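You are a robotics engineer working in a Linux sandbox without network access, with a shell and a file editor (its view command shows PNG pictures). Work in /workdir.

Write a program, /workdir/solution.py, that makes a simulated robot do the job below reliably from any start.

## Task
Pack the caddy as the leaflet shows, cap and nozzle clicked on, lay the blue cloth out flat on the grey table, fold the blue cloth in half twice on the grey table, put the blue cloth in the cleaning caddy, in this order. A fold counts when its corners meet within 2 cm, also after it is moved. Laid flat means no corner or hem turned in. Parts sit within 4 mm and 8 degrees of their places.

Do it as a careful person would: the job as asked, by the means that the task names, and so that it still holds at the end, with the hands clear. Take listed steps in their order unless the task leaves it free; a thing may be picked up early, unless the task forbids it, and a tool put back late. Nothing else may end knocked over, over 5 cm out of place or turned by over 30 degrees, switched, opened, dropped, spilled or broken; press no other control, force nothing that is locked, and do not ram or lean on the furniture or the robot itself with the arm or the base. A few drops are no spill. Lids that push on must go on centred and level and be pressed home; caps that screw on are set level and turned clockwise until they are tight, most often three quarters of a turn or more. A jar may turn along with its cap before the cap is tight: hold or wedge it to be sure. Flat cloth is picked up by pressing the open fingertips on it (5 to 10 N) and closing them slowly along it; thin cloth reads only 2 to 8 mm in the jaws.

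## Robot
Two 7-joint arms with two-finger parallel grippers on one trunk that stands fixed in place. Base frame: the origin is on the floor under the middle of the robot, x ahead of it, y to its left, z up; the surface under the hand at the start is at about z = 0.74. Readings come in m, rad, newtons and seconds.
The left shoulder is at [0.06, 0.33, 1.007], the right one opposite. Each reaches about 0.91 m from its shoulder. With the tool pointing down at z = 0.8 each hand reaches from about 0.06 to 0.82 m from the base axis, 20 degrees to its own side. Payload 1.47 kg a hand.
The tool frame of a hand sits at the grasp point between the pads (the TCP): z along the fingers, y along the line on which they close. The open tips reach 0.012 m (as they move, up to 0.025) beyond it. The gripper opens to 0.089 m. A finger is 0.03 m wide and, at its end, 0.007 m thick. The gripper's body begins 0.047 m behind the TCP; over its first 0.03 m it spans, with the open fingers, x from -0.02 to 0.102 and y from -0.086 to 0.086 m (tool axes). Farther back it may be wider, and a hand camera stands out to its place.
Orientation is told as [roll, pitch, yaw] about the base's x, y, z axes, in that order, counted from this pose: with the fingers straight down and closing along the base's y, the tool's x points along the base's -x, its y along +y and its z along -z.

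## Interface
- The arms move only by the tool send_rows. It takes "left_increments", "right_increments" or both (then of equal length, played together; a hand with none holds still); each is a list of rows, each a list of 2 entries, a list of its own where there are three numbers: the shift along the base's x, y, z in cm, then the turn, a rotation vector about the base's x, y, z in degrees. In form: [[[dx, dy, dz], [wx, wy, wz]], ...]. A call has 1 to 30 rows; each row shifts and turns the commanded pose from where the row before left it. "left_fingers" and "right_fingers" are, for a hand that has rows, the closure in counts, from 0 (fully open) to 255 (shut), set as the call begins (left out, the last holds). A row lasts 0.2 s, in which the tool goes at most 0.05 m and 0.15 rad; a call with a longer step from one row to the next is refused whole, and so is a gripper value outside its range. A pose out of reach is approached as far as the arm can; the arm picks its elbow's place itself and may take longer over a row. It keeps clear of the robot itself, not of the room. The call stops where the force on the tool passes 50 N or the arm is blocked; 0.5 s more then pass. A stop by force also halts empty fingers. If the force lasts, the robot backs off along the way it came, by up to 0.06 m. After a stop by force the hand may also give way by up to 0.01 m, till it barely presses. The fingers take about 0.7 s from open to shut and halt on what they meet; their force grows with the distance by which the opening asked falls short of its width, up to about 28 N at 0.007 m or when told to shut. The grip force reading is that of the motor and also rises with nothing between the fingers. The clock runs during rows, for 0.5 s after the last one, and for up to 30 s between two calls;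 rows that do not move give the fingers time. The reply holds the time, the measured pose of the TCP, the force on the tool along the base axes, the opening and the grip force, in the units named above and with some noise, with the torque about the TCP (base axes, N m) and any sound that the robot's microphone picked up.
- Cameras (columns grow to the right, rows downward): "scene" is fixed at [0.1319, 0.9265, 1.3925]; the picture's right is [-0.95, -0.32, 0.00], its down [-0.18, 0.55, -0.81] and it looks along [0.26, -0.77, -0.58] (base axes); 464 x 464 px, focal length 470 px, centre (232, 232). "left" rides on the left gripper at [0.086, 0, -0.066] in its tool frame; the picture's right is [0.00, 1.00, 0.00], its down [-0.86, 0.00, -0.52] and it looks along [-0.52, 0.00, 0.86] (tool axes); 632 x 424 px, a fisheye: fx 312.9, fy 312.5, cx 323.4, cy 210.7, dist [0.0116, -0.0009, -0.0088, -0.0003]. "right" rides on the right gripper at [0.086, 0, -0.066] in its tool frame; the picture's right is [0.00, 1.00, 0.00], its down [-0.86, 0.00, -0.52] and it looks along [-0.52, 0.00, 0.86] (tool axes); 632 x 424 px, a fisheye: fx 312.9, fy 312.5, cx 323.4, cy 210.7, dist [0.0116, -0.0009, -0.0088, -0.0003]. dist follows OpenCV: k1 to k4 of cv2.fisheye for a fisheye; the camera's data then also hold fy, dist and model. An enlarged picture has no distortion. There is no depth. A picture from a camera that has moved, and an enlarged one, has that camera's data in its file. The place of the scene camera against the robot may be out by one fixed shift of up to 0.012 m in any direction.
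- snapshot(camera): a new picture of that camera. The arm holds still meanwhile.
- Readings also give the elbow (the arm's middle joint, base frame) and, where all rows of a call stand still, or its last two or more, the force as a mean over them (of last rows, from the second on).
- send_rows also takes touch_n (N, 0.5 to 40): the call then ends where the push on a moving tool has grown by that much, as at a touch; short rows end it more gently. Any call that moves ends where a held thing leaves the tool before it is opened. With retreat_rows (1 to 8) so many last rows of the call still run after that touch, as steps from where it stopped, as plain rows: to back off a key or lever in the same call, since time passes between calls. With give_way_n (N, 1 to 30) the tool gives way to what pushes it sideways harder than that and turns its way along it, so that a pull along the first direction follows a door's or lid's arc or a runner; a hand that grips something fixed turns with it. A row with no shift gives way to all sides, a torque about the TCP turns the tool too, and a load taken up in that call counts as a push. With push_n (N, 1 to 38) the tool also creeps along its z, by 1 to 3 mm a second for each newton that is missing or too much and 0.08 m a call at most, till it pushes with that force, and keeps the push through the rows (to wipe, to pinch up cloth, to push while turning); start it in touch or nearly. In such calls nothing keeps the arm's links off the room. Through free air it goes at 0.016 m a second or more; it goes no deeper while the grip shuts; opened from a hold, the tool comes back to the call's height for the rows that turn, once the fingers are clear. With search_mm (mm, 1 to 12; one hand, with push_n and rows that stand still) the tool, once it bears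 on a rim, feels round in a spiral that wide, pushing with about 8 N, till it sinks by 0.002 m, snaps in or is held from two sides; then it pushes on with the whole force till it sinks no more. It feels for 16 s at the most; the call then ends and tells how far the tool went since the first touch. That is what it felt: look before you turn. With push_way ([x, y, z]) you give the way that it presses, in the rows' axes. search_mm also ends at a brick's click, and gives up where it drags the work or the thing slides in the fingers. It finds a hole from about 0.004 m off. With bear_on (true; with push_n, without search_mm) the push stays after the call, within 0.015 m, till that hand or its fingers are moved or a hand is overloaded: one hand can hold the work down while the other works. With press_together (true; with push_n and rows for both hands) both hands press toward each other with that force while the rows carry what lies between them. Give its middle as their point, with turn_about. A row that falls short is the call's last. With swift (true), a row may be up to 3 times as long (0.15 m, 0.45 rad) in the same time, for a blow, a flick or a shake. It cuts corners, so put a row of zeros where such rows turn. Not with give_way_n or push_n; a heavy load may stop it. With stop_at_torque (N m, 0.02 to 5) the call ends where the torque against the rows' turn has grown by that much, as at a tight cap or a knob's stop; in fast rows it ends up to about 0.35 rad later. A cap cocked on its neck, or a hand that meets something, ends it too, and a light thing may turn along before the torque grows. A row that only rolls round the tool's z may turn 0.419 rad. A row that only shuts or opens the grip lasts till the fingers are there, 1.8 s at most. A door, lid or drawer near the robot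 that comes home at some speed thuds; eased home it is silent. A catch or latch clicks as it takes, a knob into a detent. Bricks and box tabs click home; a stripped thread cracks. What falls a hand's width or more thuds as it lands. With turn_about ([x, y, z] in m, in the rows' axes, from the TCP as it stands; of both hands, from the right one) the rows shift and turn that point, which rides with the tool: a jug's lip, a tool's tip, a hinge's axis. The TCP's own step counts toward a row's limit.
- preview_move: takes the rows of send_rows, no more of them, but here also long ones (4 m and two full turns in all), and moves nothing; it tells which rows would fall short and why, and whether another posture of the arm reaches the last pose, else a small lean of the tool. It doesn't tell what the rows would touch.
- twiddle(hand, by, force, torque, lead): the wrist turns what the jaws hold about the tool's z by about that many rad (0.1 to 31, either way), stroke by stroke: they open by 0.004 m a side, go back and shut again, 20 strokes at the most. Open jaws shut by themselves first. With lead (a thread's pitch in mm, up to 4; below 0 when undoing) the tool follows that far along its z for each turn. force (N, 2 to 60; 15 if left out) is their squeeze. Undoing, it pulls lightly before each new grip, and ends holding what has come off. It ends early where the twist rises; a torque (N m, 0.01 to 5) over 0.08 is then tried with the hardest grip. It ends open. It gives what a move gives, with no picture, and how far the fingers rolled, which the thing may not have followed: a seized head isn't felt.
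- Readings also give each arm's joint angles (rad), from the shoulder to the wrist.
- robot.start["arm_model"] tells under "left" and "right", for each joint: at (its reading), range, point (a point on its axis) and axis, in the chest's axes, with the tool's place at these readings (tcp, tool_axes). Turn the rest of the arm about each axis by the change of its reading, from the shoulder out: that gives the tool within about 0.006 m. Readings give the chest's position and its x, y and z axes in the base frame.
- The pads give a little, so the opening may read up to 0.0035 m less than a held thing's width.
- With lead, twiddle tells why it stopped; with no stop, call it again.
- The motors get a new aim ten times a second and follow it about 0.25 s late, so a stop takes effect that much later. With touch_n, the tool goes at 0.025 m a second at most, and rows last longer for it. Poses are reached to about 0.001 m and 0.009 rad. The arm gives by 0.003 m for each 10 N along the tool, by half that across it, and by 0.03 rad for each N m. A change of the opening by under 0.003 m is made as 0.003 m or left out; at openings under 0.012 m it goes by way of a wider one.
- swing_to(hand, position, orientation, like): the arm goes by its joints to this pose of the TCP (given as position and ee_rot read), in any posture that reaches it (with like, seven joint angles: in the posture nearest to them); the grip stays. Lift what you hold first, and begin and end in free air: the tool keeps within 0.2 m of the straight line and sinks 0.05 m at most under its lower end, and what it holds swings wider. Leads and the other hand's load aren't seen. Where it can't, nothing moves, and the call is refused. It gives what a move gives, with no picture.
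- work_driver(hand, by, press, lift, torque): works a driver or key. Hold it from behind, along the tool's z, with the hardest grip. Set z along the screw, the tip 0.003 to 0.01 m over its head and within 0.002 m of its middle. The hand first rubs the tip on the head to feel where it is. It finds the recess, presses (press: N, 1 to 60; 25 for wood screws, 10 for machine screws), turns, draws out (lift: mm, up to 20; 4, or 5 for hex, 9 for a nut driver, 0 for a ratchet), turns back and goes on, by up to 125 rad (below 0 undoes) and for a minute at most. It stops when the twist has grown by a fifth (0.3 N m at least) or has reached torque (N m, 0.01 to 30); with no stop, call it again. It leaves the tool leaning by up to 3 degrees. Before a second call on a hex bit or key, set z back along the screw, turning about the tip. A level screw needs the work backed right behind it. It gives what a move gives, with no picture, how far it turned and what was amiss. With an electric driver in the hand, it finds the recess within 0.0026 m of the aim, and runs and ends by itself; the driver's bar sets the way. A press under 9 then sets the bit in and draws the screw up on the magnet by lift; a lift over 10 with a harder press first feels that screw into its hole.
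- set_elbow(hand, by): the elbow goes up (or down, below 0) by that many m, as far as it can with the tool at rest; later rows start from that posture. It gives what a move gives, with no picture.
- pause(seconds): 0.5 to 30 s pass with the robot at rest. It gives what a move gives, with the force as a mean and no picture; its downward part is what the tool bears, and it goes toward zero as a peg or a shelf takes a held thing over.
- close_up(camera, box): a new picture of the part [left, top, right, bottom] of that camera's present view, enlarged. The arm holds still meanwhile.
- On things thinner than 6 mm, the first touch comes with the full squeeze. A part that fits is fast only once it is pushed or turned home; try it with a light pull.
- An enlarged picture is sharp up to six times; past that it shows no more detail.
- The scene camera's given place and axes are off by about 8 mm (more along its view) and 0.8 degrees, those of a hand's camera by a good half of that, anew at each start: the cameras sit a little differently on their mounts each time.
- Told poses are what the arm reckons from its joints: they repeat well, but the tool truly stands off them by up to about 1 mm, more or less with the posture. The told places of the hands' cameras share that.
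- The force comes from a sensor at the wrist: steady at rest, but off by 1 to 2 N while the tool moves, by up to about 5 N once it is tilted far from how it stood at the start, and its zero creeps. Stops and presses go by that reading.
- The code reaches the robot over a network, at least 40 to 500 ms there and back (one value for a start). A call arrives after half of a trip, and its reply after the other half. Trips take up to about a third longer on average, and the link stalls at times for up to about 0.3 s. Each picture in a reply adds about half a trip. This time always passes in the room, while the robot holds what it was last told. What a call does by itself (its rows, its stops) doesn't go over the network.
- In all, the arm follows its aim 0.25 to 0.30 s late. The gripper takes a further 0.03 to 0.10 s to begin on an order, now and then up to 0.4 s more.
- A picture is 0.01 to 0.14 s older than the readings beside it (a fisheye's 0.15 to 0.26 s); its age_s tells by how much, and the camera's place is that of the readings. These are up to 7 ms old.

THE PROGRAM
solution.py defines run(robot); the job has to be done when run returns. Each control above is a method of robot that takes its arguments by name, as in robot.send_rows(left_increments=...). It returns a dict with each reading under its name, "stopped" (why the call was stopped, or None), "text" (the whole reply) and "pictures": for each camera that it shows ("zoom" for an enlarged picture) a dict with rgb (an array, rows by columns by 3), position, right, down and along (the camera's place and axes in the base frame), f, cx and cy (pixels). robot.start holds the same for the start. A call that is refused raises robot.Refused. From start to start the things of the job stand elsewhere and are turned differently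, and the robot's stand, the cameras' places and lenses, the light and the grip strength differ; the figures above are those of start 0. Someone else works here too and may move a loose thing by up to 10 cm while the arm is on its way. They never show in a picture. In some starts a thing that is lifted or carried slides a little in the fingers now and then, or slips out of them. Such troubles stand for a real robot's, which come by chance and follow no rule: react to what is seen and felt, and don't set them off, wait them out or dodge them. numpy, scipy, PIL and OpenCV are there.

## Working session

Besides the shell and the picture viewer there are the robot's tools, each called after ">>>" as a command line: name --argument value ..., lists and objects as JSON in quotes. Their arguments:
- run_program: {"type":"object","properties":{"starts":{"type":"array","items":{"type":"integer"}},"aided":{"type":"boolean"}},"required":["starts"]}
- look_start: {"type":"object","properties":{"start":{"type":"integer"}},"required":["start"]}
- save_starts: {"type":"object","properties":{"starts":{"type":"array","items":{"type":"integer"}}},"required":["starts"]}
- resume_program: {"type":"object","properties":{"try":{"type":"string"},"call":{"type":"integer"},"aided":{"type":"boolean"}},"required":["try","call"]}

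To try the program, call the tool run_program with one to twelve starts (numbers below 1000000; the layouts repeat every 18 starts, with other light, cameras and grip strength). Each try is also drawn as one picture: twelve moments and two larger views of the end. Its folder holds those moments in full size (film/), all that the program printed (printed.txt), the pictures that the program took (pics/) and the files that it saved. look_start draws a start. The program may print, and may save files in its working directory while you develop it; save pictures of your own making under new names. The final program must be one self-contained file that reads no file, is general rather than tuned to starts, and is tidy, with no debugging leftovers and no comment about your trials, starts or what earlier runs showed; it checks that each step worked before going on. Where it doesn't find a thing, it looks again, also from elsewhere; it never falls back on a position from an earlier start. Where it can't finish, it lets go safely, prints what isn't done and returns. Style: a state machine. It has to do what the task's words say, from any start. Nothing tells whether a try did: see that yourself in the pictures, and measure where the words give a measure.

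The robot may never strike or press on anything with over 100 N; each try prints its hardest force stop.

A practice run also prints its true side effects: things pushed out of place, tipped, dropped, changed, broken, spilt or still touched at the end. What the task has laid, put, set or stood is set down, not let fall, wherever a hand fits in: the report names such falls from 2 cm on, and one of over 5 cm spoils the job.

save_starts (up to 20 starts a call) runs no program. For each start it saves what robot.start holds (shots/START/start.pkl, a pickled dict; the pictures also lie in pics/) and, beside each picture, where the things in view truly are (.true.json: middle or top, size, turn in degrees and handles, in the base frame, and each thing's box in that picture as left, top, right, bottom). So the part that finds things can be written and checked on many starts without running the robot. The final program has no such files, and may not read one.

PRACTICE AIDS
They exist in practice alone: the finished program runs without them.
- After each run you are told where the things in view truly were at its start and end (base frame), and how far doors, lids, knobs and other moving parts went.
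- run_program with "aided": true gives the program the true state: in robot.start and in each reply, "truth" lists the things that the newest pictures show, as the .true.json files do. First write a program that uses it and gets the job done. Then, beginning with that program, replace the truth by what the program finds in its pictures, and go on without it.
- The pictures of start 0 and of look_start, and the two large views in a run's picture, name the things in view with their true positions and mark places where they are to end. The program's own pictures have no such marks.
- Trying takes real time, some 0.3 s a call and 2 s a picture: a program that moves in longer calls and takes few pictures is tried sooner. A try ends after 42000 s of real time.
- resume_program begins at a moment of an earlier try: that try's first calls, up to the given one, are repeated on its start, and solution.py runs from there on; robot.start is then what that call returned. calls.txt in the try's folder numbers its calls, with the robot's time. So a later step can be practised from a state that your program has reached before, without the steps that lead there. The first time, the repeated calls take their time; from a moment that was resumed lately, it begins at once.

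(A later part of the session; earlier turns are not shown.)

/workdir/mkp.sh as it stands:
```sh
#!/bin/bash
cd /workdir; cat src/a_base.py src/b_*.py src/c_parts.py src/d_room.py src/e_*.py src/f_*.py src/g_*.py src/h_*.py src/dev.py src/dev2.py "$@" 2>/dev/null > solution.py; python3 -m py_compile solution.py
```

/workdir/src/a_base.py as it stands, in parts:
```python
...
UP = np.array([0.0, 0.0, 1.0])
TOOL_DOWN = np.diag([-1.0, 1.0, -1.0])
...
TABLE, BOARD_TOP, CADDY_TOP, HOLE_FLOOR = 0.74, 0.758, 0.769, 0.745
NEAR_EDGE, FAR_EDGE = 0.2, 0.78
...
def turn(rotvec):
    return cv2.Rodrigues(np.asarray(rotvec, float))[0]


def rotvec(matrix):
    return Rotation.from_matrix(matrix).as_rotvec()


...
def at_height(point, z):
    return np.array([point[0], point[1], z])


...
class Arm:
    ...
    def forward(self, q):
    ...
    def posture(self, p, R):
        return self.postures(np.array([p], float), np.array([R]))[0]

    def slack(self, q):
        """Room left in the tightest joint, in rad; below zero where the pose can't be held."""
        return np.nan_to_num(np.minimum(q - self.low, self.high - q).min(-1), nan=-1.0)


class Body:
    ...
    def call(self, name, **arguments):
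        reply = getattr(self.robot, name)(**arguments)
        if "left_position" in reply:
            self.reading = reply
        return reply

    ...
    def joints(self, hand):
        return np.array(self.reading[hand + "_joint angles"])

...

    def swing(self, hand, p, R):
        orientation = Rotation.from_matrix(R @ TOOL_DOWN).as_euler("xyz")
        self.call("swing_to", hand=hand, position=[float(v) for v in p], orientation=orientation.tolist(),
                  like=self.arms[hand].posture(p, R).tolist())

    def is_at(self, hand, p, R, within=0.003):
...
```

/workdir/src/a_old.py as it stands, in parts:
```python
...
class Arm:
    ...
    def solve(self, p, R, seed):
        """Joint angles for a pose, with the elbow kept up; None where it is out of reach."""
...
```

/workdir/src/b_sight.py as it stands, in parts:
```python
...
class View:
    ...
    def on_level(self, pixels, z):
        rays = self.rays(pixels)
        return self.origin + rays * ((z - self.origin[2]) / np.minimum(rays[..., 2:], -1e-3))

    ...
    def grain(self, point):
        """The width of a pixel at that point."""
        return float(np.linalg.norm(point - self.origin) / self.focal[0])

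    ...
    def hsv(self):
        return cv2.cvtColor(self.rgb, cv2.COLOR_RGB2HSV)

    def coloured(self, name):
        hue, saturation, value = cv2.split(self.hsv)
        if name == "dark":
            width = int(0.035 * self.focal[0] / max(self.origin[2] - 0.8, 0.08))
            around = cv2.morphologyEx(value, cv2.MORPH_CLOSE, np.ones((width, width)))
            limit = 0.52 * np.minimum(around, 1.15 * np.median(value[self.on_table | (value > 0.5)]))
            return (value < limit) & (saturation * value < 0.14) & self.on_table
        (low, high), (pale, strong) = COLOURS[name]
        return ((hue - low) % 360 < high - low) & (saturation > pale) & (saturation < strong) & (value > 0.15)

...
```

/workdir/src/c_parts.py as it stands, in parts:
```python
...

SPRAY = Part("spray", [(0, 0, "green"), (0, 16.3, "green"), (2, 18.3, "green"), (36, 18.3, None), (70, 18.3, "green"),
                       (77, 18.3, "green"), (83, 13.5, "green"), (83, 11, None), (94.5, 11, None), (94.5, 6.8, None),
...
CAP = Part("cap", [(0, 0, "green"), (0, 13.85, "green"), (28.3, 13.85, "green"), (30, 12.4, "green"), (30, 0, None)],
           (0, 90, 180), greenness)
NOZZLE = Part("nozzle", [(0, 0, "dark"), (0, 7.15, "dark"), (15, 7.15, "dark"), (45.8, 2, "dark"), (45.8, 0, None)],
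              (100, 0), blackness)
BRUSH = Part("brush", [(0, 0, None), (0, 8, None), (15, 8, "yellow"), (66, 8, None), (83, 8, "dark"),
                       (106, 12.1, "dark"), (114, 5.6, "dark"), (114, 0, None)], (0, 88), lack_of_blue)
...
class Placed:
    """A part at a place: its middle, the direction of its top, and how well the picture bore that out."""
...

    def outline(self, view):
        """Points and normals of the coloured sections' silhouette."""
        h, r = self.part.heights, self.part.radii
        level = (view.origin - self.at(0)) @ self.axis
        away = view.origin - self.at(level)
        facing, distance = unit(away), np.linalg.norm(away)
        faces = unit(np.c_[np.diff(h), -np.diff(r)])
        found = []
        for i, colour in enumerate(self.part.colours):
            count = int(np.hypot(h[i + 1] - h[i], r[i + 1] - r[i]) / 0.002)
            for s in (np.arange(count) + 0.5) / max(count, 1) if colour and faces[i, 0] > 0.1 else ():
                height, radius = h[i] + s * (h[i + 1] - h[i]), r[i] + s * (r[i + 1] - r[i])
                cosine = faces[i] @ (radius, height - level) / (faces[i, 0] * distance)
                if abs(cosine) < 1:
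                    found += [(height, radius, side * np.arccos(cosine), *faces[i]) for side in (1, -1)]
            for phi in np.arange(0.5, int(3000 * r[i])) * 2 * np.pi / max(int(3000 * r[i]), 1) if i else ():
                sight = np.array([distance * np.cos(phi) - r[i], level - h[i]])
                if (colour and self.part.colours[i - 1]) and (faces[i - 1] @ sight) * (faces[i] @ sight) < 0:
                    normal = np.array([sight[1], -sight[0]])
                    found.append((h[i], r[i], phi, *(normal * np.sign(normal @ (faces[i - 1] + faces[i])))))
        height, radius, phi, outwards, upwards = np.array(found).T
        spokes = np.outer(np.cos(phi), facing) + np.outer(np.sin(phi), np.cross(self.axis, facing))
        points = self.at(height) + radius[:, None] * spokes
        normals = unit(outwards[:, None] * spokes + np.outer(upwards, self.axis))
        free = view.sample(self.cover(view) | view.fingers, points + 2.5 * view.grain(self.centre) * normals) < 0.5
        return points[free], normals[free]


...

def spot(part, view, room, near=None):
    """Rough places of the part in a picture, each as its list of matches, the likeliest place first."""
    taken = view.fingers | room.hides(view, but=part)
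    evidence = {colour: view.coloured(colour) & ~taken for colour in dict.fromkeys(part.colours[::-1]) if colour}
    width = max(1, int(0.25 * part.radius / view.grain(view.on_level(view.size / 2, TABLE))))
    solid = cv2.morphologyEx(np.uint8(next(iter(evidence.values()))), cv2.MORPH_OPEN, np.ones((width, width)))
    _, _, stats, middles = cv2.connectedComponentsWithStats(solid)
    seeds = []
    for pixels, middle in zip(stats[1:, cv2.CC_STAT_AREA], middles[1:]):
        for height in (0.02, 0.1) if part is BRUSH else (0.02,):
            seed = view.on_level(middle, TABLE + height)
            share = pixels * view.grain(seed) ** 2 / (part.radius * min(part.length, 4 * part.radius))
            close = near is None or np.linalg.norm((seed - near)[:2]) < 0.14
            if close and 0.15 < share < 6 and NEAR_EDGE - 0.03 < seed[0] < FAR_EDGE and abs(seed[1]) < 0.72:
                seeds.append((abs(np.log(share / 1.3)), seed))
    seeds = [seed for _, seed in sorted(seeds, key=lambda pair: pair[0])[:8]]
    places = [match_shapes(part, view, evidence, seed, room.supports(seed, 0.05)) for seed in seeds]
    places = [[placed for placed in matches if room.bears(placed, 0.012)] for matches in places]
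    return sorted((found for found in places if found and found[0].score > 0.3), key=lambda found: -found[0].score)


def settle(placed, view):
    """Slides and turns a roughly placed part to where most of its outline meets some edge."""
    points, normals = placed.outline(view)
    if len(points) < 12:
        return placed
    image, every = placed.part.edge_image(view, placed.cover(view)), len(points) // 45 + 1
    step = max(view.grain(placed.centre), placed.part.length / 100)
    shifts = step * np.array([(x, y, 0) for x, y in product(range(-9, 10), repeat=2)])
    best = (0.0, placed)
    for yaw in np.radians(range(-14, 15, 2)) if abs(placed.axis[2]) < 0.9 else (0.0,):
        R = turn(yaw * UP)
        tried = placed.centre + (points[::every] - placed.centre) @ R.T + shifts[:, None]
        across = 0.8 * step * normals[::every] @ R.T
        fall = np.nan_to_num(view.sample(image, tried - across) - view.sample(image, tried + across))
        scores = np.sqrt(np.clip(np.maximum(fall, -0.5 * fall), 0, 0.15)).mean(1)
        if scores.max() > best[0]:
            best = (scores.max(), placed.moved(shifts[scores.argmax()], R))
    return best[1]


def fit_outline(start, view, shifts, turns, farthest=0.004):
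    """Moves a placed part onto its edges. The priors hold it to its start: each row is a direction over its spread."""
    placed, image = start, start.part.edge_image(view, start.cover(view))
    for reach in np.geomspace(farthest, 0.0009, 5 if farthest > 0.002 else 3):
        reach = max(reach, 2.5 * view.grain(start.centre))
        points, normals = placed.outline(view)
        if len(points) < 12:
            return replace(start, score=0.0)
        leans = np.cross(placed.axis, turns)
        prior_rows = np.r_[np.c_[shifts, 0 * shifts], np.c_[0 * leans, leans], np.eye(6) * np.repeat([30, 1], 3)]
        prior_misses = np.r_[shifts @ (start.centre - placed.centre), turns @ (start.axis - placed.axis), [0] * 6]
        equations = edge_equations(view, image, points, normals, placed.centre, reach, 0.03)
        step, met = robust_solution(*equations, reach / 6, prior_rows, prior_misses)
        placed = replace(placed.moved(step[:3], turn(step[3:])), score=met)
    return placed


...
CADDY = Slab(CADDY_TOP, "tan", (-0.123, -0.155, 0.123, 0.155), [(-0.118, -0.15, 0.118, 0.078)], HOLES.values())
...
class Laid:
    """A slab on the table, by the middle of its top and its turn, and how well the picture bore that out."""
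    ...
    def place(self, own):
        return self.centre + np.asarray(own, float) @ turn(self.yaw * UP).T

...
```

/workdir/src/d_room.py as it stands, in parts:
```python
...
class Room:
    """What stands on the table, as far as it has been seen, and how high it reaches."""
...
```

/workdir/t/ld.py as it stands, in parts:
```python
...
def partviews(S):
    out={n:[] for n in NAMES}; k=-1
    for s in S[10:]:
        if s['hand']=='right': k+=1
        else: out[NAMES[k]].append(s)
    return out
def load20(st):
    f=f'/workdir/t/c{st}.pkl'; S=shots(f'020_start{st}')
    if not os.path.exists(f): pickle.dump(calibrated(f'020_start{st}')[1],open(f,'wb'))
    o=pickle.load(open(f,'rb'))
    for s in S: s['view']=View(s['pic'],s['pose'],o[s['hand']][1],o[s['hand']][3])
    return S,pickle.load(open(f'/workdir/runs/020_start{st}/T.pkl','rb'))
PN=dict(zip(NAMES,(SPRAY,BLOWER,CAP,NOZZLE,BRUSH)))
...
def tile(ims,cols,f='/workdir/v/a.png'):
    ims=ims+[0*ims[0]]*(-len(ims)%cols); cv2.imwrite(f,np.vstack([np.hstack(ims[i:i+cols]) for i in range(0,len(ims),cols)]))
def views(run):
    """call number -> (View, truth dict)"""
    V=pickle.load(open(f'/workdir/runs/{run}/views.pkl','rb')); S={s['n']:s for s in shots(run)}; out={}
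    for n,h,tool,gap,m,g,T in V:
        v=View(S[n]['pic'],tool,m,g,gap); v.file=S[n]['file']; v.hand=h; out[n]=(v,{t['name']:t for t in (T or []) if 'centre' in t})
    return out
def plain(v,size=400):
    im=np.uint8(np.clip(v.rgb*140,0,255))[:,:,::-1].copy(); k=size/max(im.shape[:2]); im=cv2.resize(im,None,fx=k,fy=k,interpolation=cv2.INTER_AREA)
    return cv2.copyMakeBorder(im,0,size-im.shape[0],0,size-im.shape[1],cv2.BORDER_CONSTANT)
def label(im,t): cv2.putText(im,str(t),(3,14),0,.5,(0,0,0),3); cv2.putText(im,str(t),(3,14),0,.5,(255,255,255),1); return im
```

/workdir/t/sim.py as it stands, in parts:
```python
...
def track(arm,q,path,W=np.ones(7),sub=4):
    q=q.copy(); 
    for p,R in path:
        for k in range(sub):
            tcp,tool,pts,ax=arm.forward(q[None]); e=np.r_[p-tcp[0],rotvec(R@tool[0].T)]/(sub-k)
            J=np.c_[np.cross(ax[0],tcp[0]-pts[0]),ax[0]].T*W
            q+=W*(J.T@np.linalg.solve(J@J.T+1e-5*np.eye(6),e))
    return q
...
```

View /workdir/v/a.png

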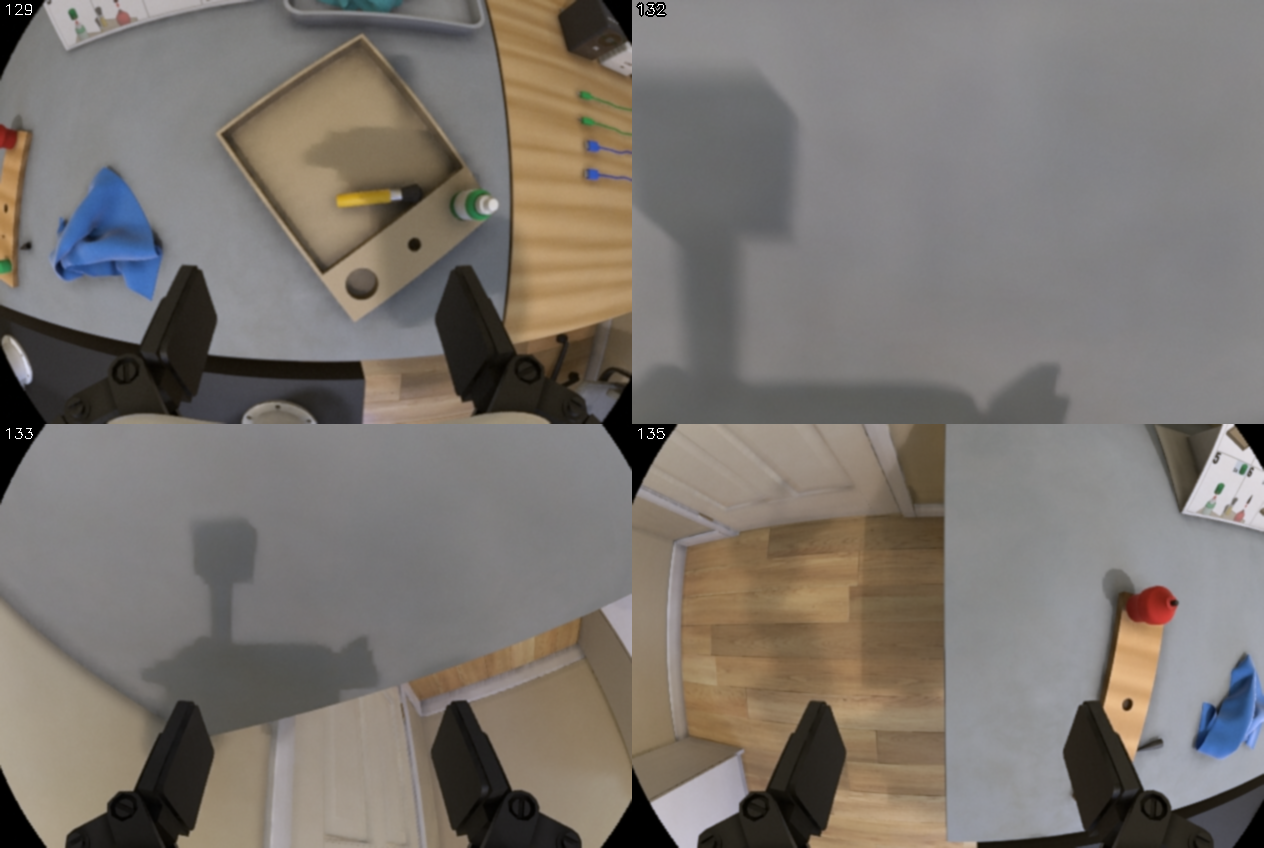

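```bash
cd /workdir; python3 - <<'E'
import re
def sub(f,a,b,n=1):
    s=open(f).read(); assert s.count(a)>=1,(f,a); open(f,'w').write(s.replace(a,b) if n==0 else s.replace(a,b,n))
A='src/a_base.py'
sub(A,'''    def slack(self, q):''','''    def track(self, q, path):
        """The postures that the arm passes through on rows, where it always moves its joints as little as it can."""
        postures = [q]
        for (p, R), share in product(path, (0.5, 1.0)):
            tcp, tool, points, axes = (a[0] for a in self.forward(postures[-1][None]))
            J = np.c_[np.cross(axes, tcp - points), axes]
            error = share * np.r_[p - tcp, rotvec(R @ tool.T)]
            postures.append(postures[-1] + J @ np.linalg.solve(J.T @ J + 1e-4 * np.eye(6), error))
        return np.array(postures)

    def elbow(self, q):
        return self.forward(q[None])[2][0, 3]

    def slack(self, q):''')
sub(A,'''    def swing(self, hand, p, R):
        orientation = Rotation.from_matrix(R @ TOOL_DOWN).as_euler("xyz")
        self.call("swing_to", hand=hand, position=[float(v) for v in p], orientation=orientation.tolist(),
                  like=self.arms[hand].posture(p, R).tolist())
''','''    def keeps_posture(self, hand, path):
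        """Whether those rows leave the elbow up and the joints off their stops."""
        arm = self.arms[hand]
        passed, usual = arm.track(self.joints(hand), path), arm.posture(*path[-1])
        return np.isnan(usual[0]) or (np.abs(passed[4:, [0, 6]]).max(initial=0) < arm.high[0] - 0.02
                                      and arm.slack(passed[-1]) > min(0.15, arm.slack(usual) - 0.08)
                                      and arm.elbow(passed[-1])[2] > arm.elbow(usual)[2] - 0.1)

    def swing(self, hand, p, R):
        """Goes by the joints into the usual posture for a pose, and tells whether the robot would."""
        like, orientation = self.arms[hand].posture(p, R), Rotation.from_matrix(R @ TOOL_DOWN).as_euler("xyz")
        try:
            return not np.isnan(like[0]) and not self.call("swing_to", hand=hand, position=np.asarray(p).tolist(),
                                                           orientation=orientation.tolist(), like=like.tolist())["stopped"]
        except self.robot.Refused:
            return False
''')
C='src/c_parts.py'
sub(C,'''[(0, 0, "green"), (0, 16.3, "green"), (2, 18.3, "green"), (36, 18.3, None), (70, 18.3, "green"),''','''[(0, 0, "green"), (0, 16, "green"), (2, 18, "green"), (31, 18, None), (70, 18.3, "green"),''')
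sub(C,'''    def outline(self, view):
        """Points and normals of the coloured sections' silhouette."""''','''    def outline(self, view, floor=0.0):
        """Points and normals of the coloured sections' silhouette, as far as it lies above that height."""''')
sub(C,'''        return points[free], normals[free]
''','''        return points[free & (points[:, 2] > floor)], normals[free & (points[:, 2] > floor)]
''')
sub(C,'''    solid = cv2.morphologyEx(np.uint8(next(iter(evidence.values()))), cv2.MORPH_OPEN, np.ones((width, width)))
    _, _, stats, middles = cv2.connectedComponentsWithStats(solid)
    seeds = []
    for pixels, middle in zip(stats[1:, cv2.CC_STAT_AREA], middles[1:]):
        for height in (0.02, 0.1) if part is BRUSH else (0.02,):
            seed = view.on_level(middle, TABLE + height)
            share = pixels * view.grain(seed) ** 2 / (part.radius * min(part.length, 4 * part.radius))
            close = near is None or np.linalg.norm((seed - near)[:2]) < 0.14
            if close and 0.15 < share < 6 and NEAR_EDGE - 0.03 < seed[0] < FAR_EDGE and abs(seed[1]) < 0.72:
                seeds.append((abs(np.log(share / 1.3)), seed))
''','''    seeds = []
    for colour, image in evidence.items():
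        solid = cv2.morphologyEx(np.uint8(image), cv2.MORPH_OPEN, np.ones((width, width)))
        _, _, stats, middles = cv2.connectedComponentsWithStats(solid)
        for pixels, middle in zip(stats[1:, cv2.CC_STAT_AREA], middles[1:]):
            for height in (0.02, 0.1) if part is BRUSH and colour == "dark" else (0.02,):
                seed = view.on_level(middle, TABLE + height)
                share = pixels * view.grain(seed) ** 2 / (part.radius * min(part.length, 4 * part.radius))
                close = near is None or np.linalg.norm((seed - near)[:2]) < 0.14
                if close and 0.15 < share < 6 and in_work_area(seed):
                    seeds.append((abs(np.log(share / 1.3)) + (colour == "dark"), seed))
''')
sub(C,'''def spot(part, view, room, near=None):''','''def in_work_area(point):
    """On the table, and short of the leaflet and the basket."""
    x, y = point[:2]
    return NEAR_EDGE - 0.03 < x < (FAR_EDGE if y > -0.2 else 0.69) and abs(y) < 0.72


def spot(part, view, room, near=None):''')
sub(C,'''def settle(placed, view):
    """Slides and turns a roughly placed part to where most of its outline meets some edge."""''','''def settle(placed, view, plane=np.eye(3), step=0.0):
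    """Slides and turns a roughly placed part in a plane, to where most of its outline meets some edge."""''')
sub(C,'''    step = max(view.grain(placed.centre), placed.part.length / 100)
    shifts = step * np.array([(x, y, 0) for x, y in product(range(-9, 10), repeat=2)])
    best = (0.0, placed)
    for yaw in np.radians(range(-14, 15, 2)) if abs(placed.axis[2]) < 0.9 else (0.0,):
        R = turn(yaw * UP)
''','''    step = max(view.grain(placed.centre), placed.part.length / 100, step)
    shifts = step * np.array(list(product(range(-9, 10), repeat=2))) @ plane[:2]
    best = (0.0, placed)
    for yaw in np.radians(range(-14, 15, 2)) if abs(placed.axis @ plane[2]) < 0.9 else (0.0,):
        R = turn(yaw * plane[2])
''')
sub(C,'''def fit_outline(start, view, shifts, turns, farthest=0.004):''','''def fit_outline(start, view, shifts, turns, farthest=0.004, floor=0.0):''')
sub(C,'''        points, normals = placed.outline(view)
        if len(points) < 12:
            return replace(start, score=0.0)''','''        points, normals = placed.outline(view, floor)
        if len(points) < 12:
            return replace(start, score=0.0)''')
E
cat > t/o1.py <<'E'
exec(open('/workdir/t/ld.py').read())
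ims=[]
def tp(T,name):
    t=T[name]; return Placed(PN[name],np.array(t['centre']),UP)
for run,n in(('021_start0',24),('021_start0',26),('021_start3',18),('021_start3',24),('021_start3',118),('021_start7',18),('021_start7',24),('021_start0',18)):
    V=views(run); n=min(V,key=lambda k:abs(k-n)); v,T=V[n]; p=tp(T,'screen spray'); f=fit_outline(p,v,np.eye(3)/.003,np.eye(3)[:2]/.03,floor=CADDY_TOP+.003)
    print(f'{run} {n} {f.score:.2f} {np.round(1000*(f.centre-p.centre),1)}')
V=views('021_start3'); v,T=V[129]; room=Room([]); t=T['cleaning caddy']; room.slabs[CADDY]=Laid(CADDY,at_height(t['centre'],.769),np.radians(t['yaw']))
print(T['keyboard brush'])
for part in(BRUSH,NOZZLE,CAP):
    for m in spot(part,v,room)[:4]: print(part.name,m[0].centre,m[0].axis,m[0].score)
E
python3 t/o1.py
```

```text
021_start0 24 0.79 [-0.8 -0.2 -0.1]
021_start0 26 0.85 [-0.7 -0.3 -0.8]
021_start3 18 0.75 [-0.3 -0.3 -2.6]
021_start3 24 0.85 [-0.2 -0.1 -1.1]
021_start3 118 0.88 [ 0.1 -0.1 -0.6]
021_start7 19 0.78 [ 0.7  0.1 -1.5]
021_start7 25 1.00 [ 1.1 -0.9 -0. ]
021_start0 18 0.58 [ 0.5 -0.4 -0.4]
{'name': 'keyboard brush', 'centre': [0.434, -0.474, 0.755], 'size': [0.024, 0.024, 0.114], 'yaw': 5.0, 'tilt': 88, 'foot_top_z': [0.737, 0.774]}
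brush [0.7787 0.4217 0.7504] [-0.4997 -0.8655  0.0349] 0.3608089398734177
brush [ 0.4387 -0.4726  0.7554] [-0.     -0.9994  0.0349] 0.3595377604166667
brush [0.7664 0.4217 0.7504] [-0.2587 -0.9653  0.0349] 0.3449582891949153
nozzle [ 0.6961 -0.4558  0.7459] [ 0.2549 -0.9513 -0.1736] 0.7309966216216216
nozzle [0.3453 0.1855 0.7459] [-0.2549  0.9513 -0.1736] 0.7234106006736527
nozzle [0.7559 0.3942 0.7459] [-0.8529  0.4924 -0.1736] 0.5908713685242395
nozzle [ 0.4811 -0.5769  0.7629] [0. 0. 1.] 0.4433136878654971
cap [0.2971 0.2776 0.7539] [ 0.2588 -0.9659  0.    ] 0.6379845961084906
cap [ 0.4211 -0.6118  0.7589] [-0.5   -0.866  0.   ] 0.4394184891327855
```

```bash
cd /workdir; cat > t/o3.py <<'E'
exec(open('/workdir/t/ld.py').read())
import warnings
for run in sorted(glob.glob('runs/020_start*')):
    st=int(run.split('start')[1]); S,T=load20(st); pv=partviews(S); out=[]
    for s in pv['blower nozzle'][:2]+[s for s in S[:10] if s['hand']=='left'][:1]:
        v=s['view']; t=[t for t in s['reading'].get('truth',[]) if t['name']=='blower nozzle']
        if not t: continue
        m=v.coloured('dark'); c=v.pixels(np.array(t[0]['centre'])); r=.014/v.grain(np.array(t[0]['centre'])); Y,X=np.mgrid[:m.shape[0],:m.shape[1]]
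        k=m&(np.hypot(X-c[0],Y-c[1])<r)&~v.fingers
        if k.sum()>5: out.append(np.r_[np.percentile(v.hsv[k][:,1],[50,90]),np.percentile(v.hsv[k][:,2],[50])].round(2))
    s=[s for s in S[10:] if s['hand']=='right'][0]; v=s['view']; t=[t for t in s['reading']['truth'] if t['name']=='cleaning caddy' and 'centre' in t][0]
    l=Laid(CADDY,at_height(t['centre'],.769),np.radians(t['yaw'])); k=cv2.fillConvexPoly(np.zeros(v.rgb.shape[:2],np.uint8),np.int32(v.pixels(l.place(CADDY.pockets[0]))),1)>0; k&=v.coloured('dark')&~v.fingers
    print(st,*out,'| tray',k.sum(),np.percentile(v.hsv[k][:,1],[10,50]).round(2) if k.any() else '')
E
python3 t/o3.py
```

```text
1 [0.12 0.18 0.36] [0.12 0.16 0.35] [0.07 0.14 0.37] | tray 22 [0.28 0.4 ]
10 [0.13 0.34 0.37] [0.17 0.35 0.31] [0.11 0.23 0.35] | tray 830 [0.26 0.32]
11 [0.13 0.26 0.38] [0.22 0.3  0.33] [0.16 0.3  0.38] | tray 155 [0.2  0.24]
12 [0.14 0.37 0.37] [0.1  0.47 0.29] [0.08 0.21 0.38] | tray 772 [0.25 0.29]
14 [0.12 0.19 0.32] [0.11 0.15 0.33] [0.09 0.11 0.34] | tray 107 [0.24 0.4 ]
16 [0.13 0.25 0.42] [0.13 0.21 0.44] [0.16 0.28 0.37] | tray 89 [0.35 0.43]
2 [0.15 0.34 0.32] [0.13 0.25 0.31] [0.14 0.28 0.34] | tray 188 [0.28 0.36]
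4 [0.14 0.52 0.32] [0.16 0.39 0.33] [0.17 0.43 0.3 ] | tray 0 
5 [0.15 0.23 0.31] [0.11 0.16 0.37] [0.09 0.13 0.37] | tray 574 [0.32 0.36]
6 [0.09 0.28 0.34] [0.14 0.29 0.31] [0.16 0.32 0.4 ] | tray 99 [0.33 0.39]
8 [0.12 0.38 0.3 ] [0.08 0.21 0.39] [0.13 0.34 0.34] | tray 24 [0.34 0.4 ]
9 [0.1  0.17 0.34] [0.08 0.14 0.41] [0.06 0.09 0.39] | tray 227 [0.29 0.41]
```

```bash
cd /workdir; sed -i 's/(saturation \* value < 0.14)/(saturation * value < 0.09)/' src/b_sight.py; python3 t/o1.py | tail -9; sed -n 1,60p t/tp.py
```

```text
brush [ 0.4372 -0.4741  0.7554] [-0.     -0.9994  0.0349] 0.42550455729166664
brush [ 0.4381 -0.4732  0.7554] [-0.     -0.9994  0.0349] 0.36999227834302323
brush [0.7787 0.4217 0.7504] [-0.4997 -0.8655  0.0349] 0.3608089398734177
nozzle [ 0.6961 -0.4558  0.7459] [ 0.2549 -0.9513 -0.1736] 0.7309966216216216
nozzle [0.3453 0.1855 0.7459] [-0.2549  0.9513 -0.1736] 0.7234106006736527
nozzle [ 0.4312 -0.5095  0.7509] [-0.6964  0.6964 -0.1736] 0.6055999300373134
nozzle [0.7559 0.3942 0.7459] [-0.8529  0.4924 -0.1736] 0.5908713685242395
cap [0.2971 0.2776 0.7539] [ 0.2588 -0.9659  0.    ] 0.6379845961084906
cap [ 0.4211 -0.6118  0.7589] [-0.5   -0.866  0.   ] 0.4394184891327855
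exec(open('/workdir/t/ld.py').read())
sts=[int(a) for a in sys.argv[2:]] or (1,2,4,5,6,8,9,10,11,12,14,16)
SH=np.array([[.06,.33,1],[.06,-.33,1]])
def room_of(S):
    r=Room(SH)
    for slab,vs in((CADDY,(S[1],S[3])),(BOARD,(S[0],S[2]))):
        r.slabs[slab]=max((fit_slab(spot_slab(slab,s['view'],r),s['view'],s['view'].fingers) for s in vs),key=lambda l:l.score)
    for s in S[:4]: r.see_cloth(s['view'])
    return r
for st in sts:
    S,T=load20(st); t0=time.time(); room=room_of(S)
    if sys.argv[1]=='slab':
        l=room.slabs[BOARD]; c=room.slabs[CADDY]; t=T['cleaning caddy']
        print(st,'%.1fs'%(time.time()-t0),'board %.2f'%l.score,np.round(1000*(l.centre-T['keyboard brush']['centre'])[:2],1),round(np.degrees(l.yaw)),'caddy %.2f'%c.score,np.round(1000*(c.centre-t['centre'])[:2],1),round((np.degrees(c.yaw)-t['yaw']+180)%360-180,1))
    if sys.argv[1]=='close':
      line=''
      for n,vs in partviews(S).items():
        line+=' |'+PN[n].name[:3]
        for s in vs:
            v=s['view']; c=np.array(T[n]['centre']); room.parts={}
            if n=='spray cap' : room.parts={SPRAY:keep} if keep else {}
            room.packed=set(room.parts)
            pl=spot(PN[n],v,room,near=c)
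            if n=='screen spray': keep=None
            if not pl: line+=' NONE'; continue
            p=max((pin_down(m,v,room) for m in pl[:2]),key=lambda p:p.score); d=1000*(p.centre-c); bad=np.abs(d).max()>2.5 or abs(np.degrees(p.tilt)-T[n]['tilt'])>4 or p.score<.5
            if n=='screen spray': keep=p
            line+=' %.2f/%.1f'%(p.score,np.abs(d).max())+('!!%s t%d'%(np.round(d),np.degrees(p.tilt)) if bad else '')
      print(st,'%.0fs'%(time.time()-t0),line)
    if sys.argv[1]=='survey':
      for s in (S[0],S[2]):
        t0=time.time(); v=s['view']; room.parts={}; line=''
        for n in [NAMES[i] for i in(0,1,4,2,3)]:
            pl=spot(PN[n],v,room); c=np.array(T[n]['centre'])
            if pl and pl[0][0].score>.45: room.parts[PN[n]]=pl[0][0]
            line+=' |%s '%PN[n].name[:3]+' '.join('%.2f:%d'%(m[0].score,1000*np.linalg.norm((m[0].centre-c)[:2])) for m in pl[:2])
        print(st,'%.1fs'%(time.time()-t0),line)
```

```bash
cd /workdir; (python3 t/tp.py close 1 2 4 5 6 8 > /tmp/c1.txt 2>&1 &  python3 t/tp.py close 9 10 11 12 14 16 > /tmp/c2.txt 2>&1; wait); cat /tmp/c1.txt /tmp/c2.txt | cut -c1-260
```

```text
1 6s  |spr 0.72/1.4 0.73/0.7 |blo 0.95/0.5 0.84/0.5 |cap 0.99/1.1 1.00/1.0 |noz 0.91/0.9 0.96/0.2 |bru 0.52/0.3 0.69/0.6
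2 6s  |spr 0.61/0.6 1.00/0.9 |blo 1.00/0.6 1.00/0.5 |cap 0.63/0.6 1.00/0.7 |noz 0.96/1.4 0.82/1.1 |bru 0.46/1.0!![ 0.  1. -0.] t0 0.69/0.4
4 8s  |spr 0.74/0.5 0.95/0.9 |blo 0.88/1.3 0.92/0.6 |cap 0.95/1.1 1.00/1.3 |noz 0.71/1.4 0.89/1.7 |bru 0.49/0.1!![-0.  0.  0.] t0 0.64/0.7
5 8s  |spr 0.65/1.2 0.66/1.0 |blo 0.95/1.8 0.83/1.0 |cap 1.00/1.3 1.00/1.0 |noz 0.69/1.4 0.95/1.6 |bru 0.54/1.1 0.64/1.4
6 7s  |spr 0.76/0.6 0.52/0.5 |blo 0.90/0.8 0.87/0.3 |cap 0.94/0.2 0.94/0.2 |noz 0.88/0.2 0.91/0.1 |bru 0.56/0.7 0.69/0.3
8 6s  |spr 0.67/1.0 1.00/0.7 |blo 0.95/1.0 0.98/0.9 |cap 0.73/1.4 1.00/1.9 |noz 0.61/0.9 0.77/2.0 |bru 0.54/0.2 0.64/0.7
9 7s  |spr 0.66/1.0 1.00/1.1 |blo 0.95/1.1 0.86/1.1 |cap 0.97/0.5 1.00/0.7 |noz 0.79/8.0!![-3. -2. -8.] t99 0.79/8.1!![ 1. -1. -8.] t99 |bru 0.49/0.6!![0. 1. 0.] t0 0.78/0.8
10 7s  |spr 0.69/0.3 0.76/0.3 |blo 0.90/0.5 0.90/0.5 |cap 0.84/0.5 1.00/0.3 |noz 0.95/0.6 0.95/0.2 |bru 0.53/0.4 0.64/0.3
11 6s  |spr 0.72/1.2 0.69/1.6 |blo 1.00/1.1 1.00/0.8 |cap 0.95/1.3 1.00/0.8 |noz 0.98/1.0 0.96/0.6 |bru 0.49/0.2!![ 0. -0.  0.] t0 0.64/1.0
12 8s  |spr 0.70/0.7 0.74/0.7 |blo 0.98/0.7 1.00/1.0 |cap 1.00/1.0 1.00/0.6 |noz 0.91/0.7 0.43/16.2!![-16.   9.  -0.] t99 |bru 0.62/1.0 0.69/0.4
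14 9s  |spr 0.83/69.1!![10. 69. 11.] t80 0.76/1.1 |blo 0.98/0.5 0.73/0.9 |cap 0.99/1.4 0.99/0.9 |noz 0.91/0.7 0.91/1.1 |bru 0.51/0.4 0.64/0.9
16 7s  |spr 0.72/0.5 1.00/0.5 |blo 0.99/0.4 1.00/1.1 |cap 1.00/0.6 1.00/0.8 |noz 0.97/0.3 0.91/1.6 |bru 0.62/0.3 0.67/0.8
```

```bash
cd /workdir; cat > t/o4.py <<'E'
exec(open('/workdir/t/ld.py').read())
ims=[]
for st,n in((9,'blower nozzle'),(12,'blower nozzle')):
    S,T=load20(st); print(T[n])
    for s in partviews(S)[n]: ims.append(label(plain(s['view'],400),st))
tile(ims,4)
E
python3 t/o4.py
```

```text
{'name': 'blower nozzle', 'centre': [0.553, 0.427, 0.754], 'size': [0.015, 0.015, 0.046], 'yaw': 178.0, 'tilt': 72, 'foot_top_z': [0.737, 0.771]}
{'name': 'blower nozzle', 'centre': [0.424, 0.266, 0.746], 'size': [0.015, 0.015, 0.046], 'yaw': -140.0, 'tilt': 100, 'foot_top_z': [0.733, 0.759]}
```

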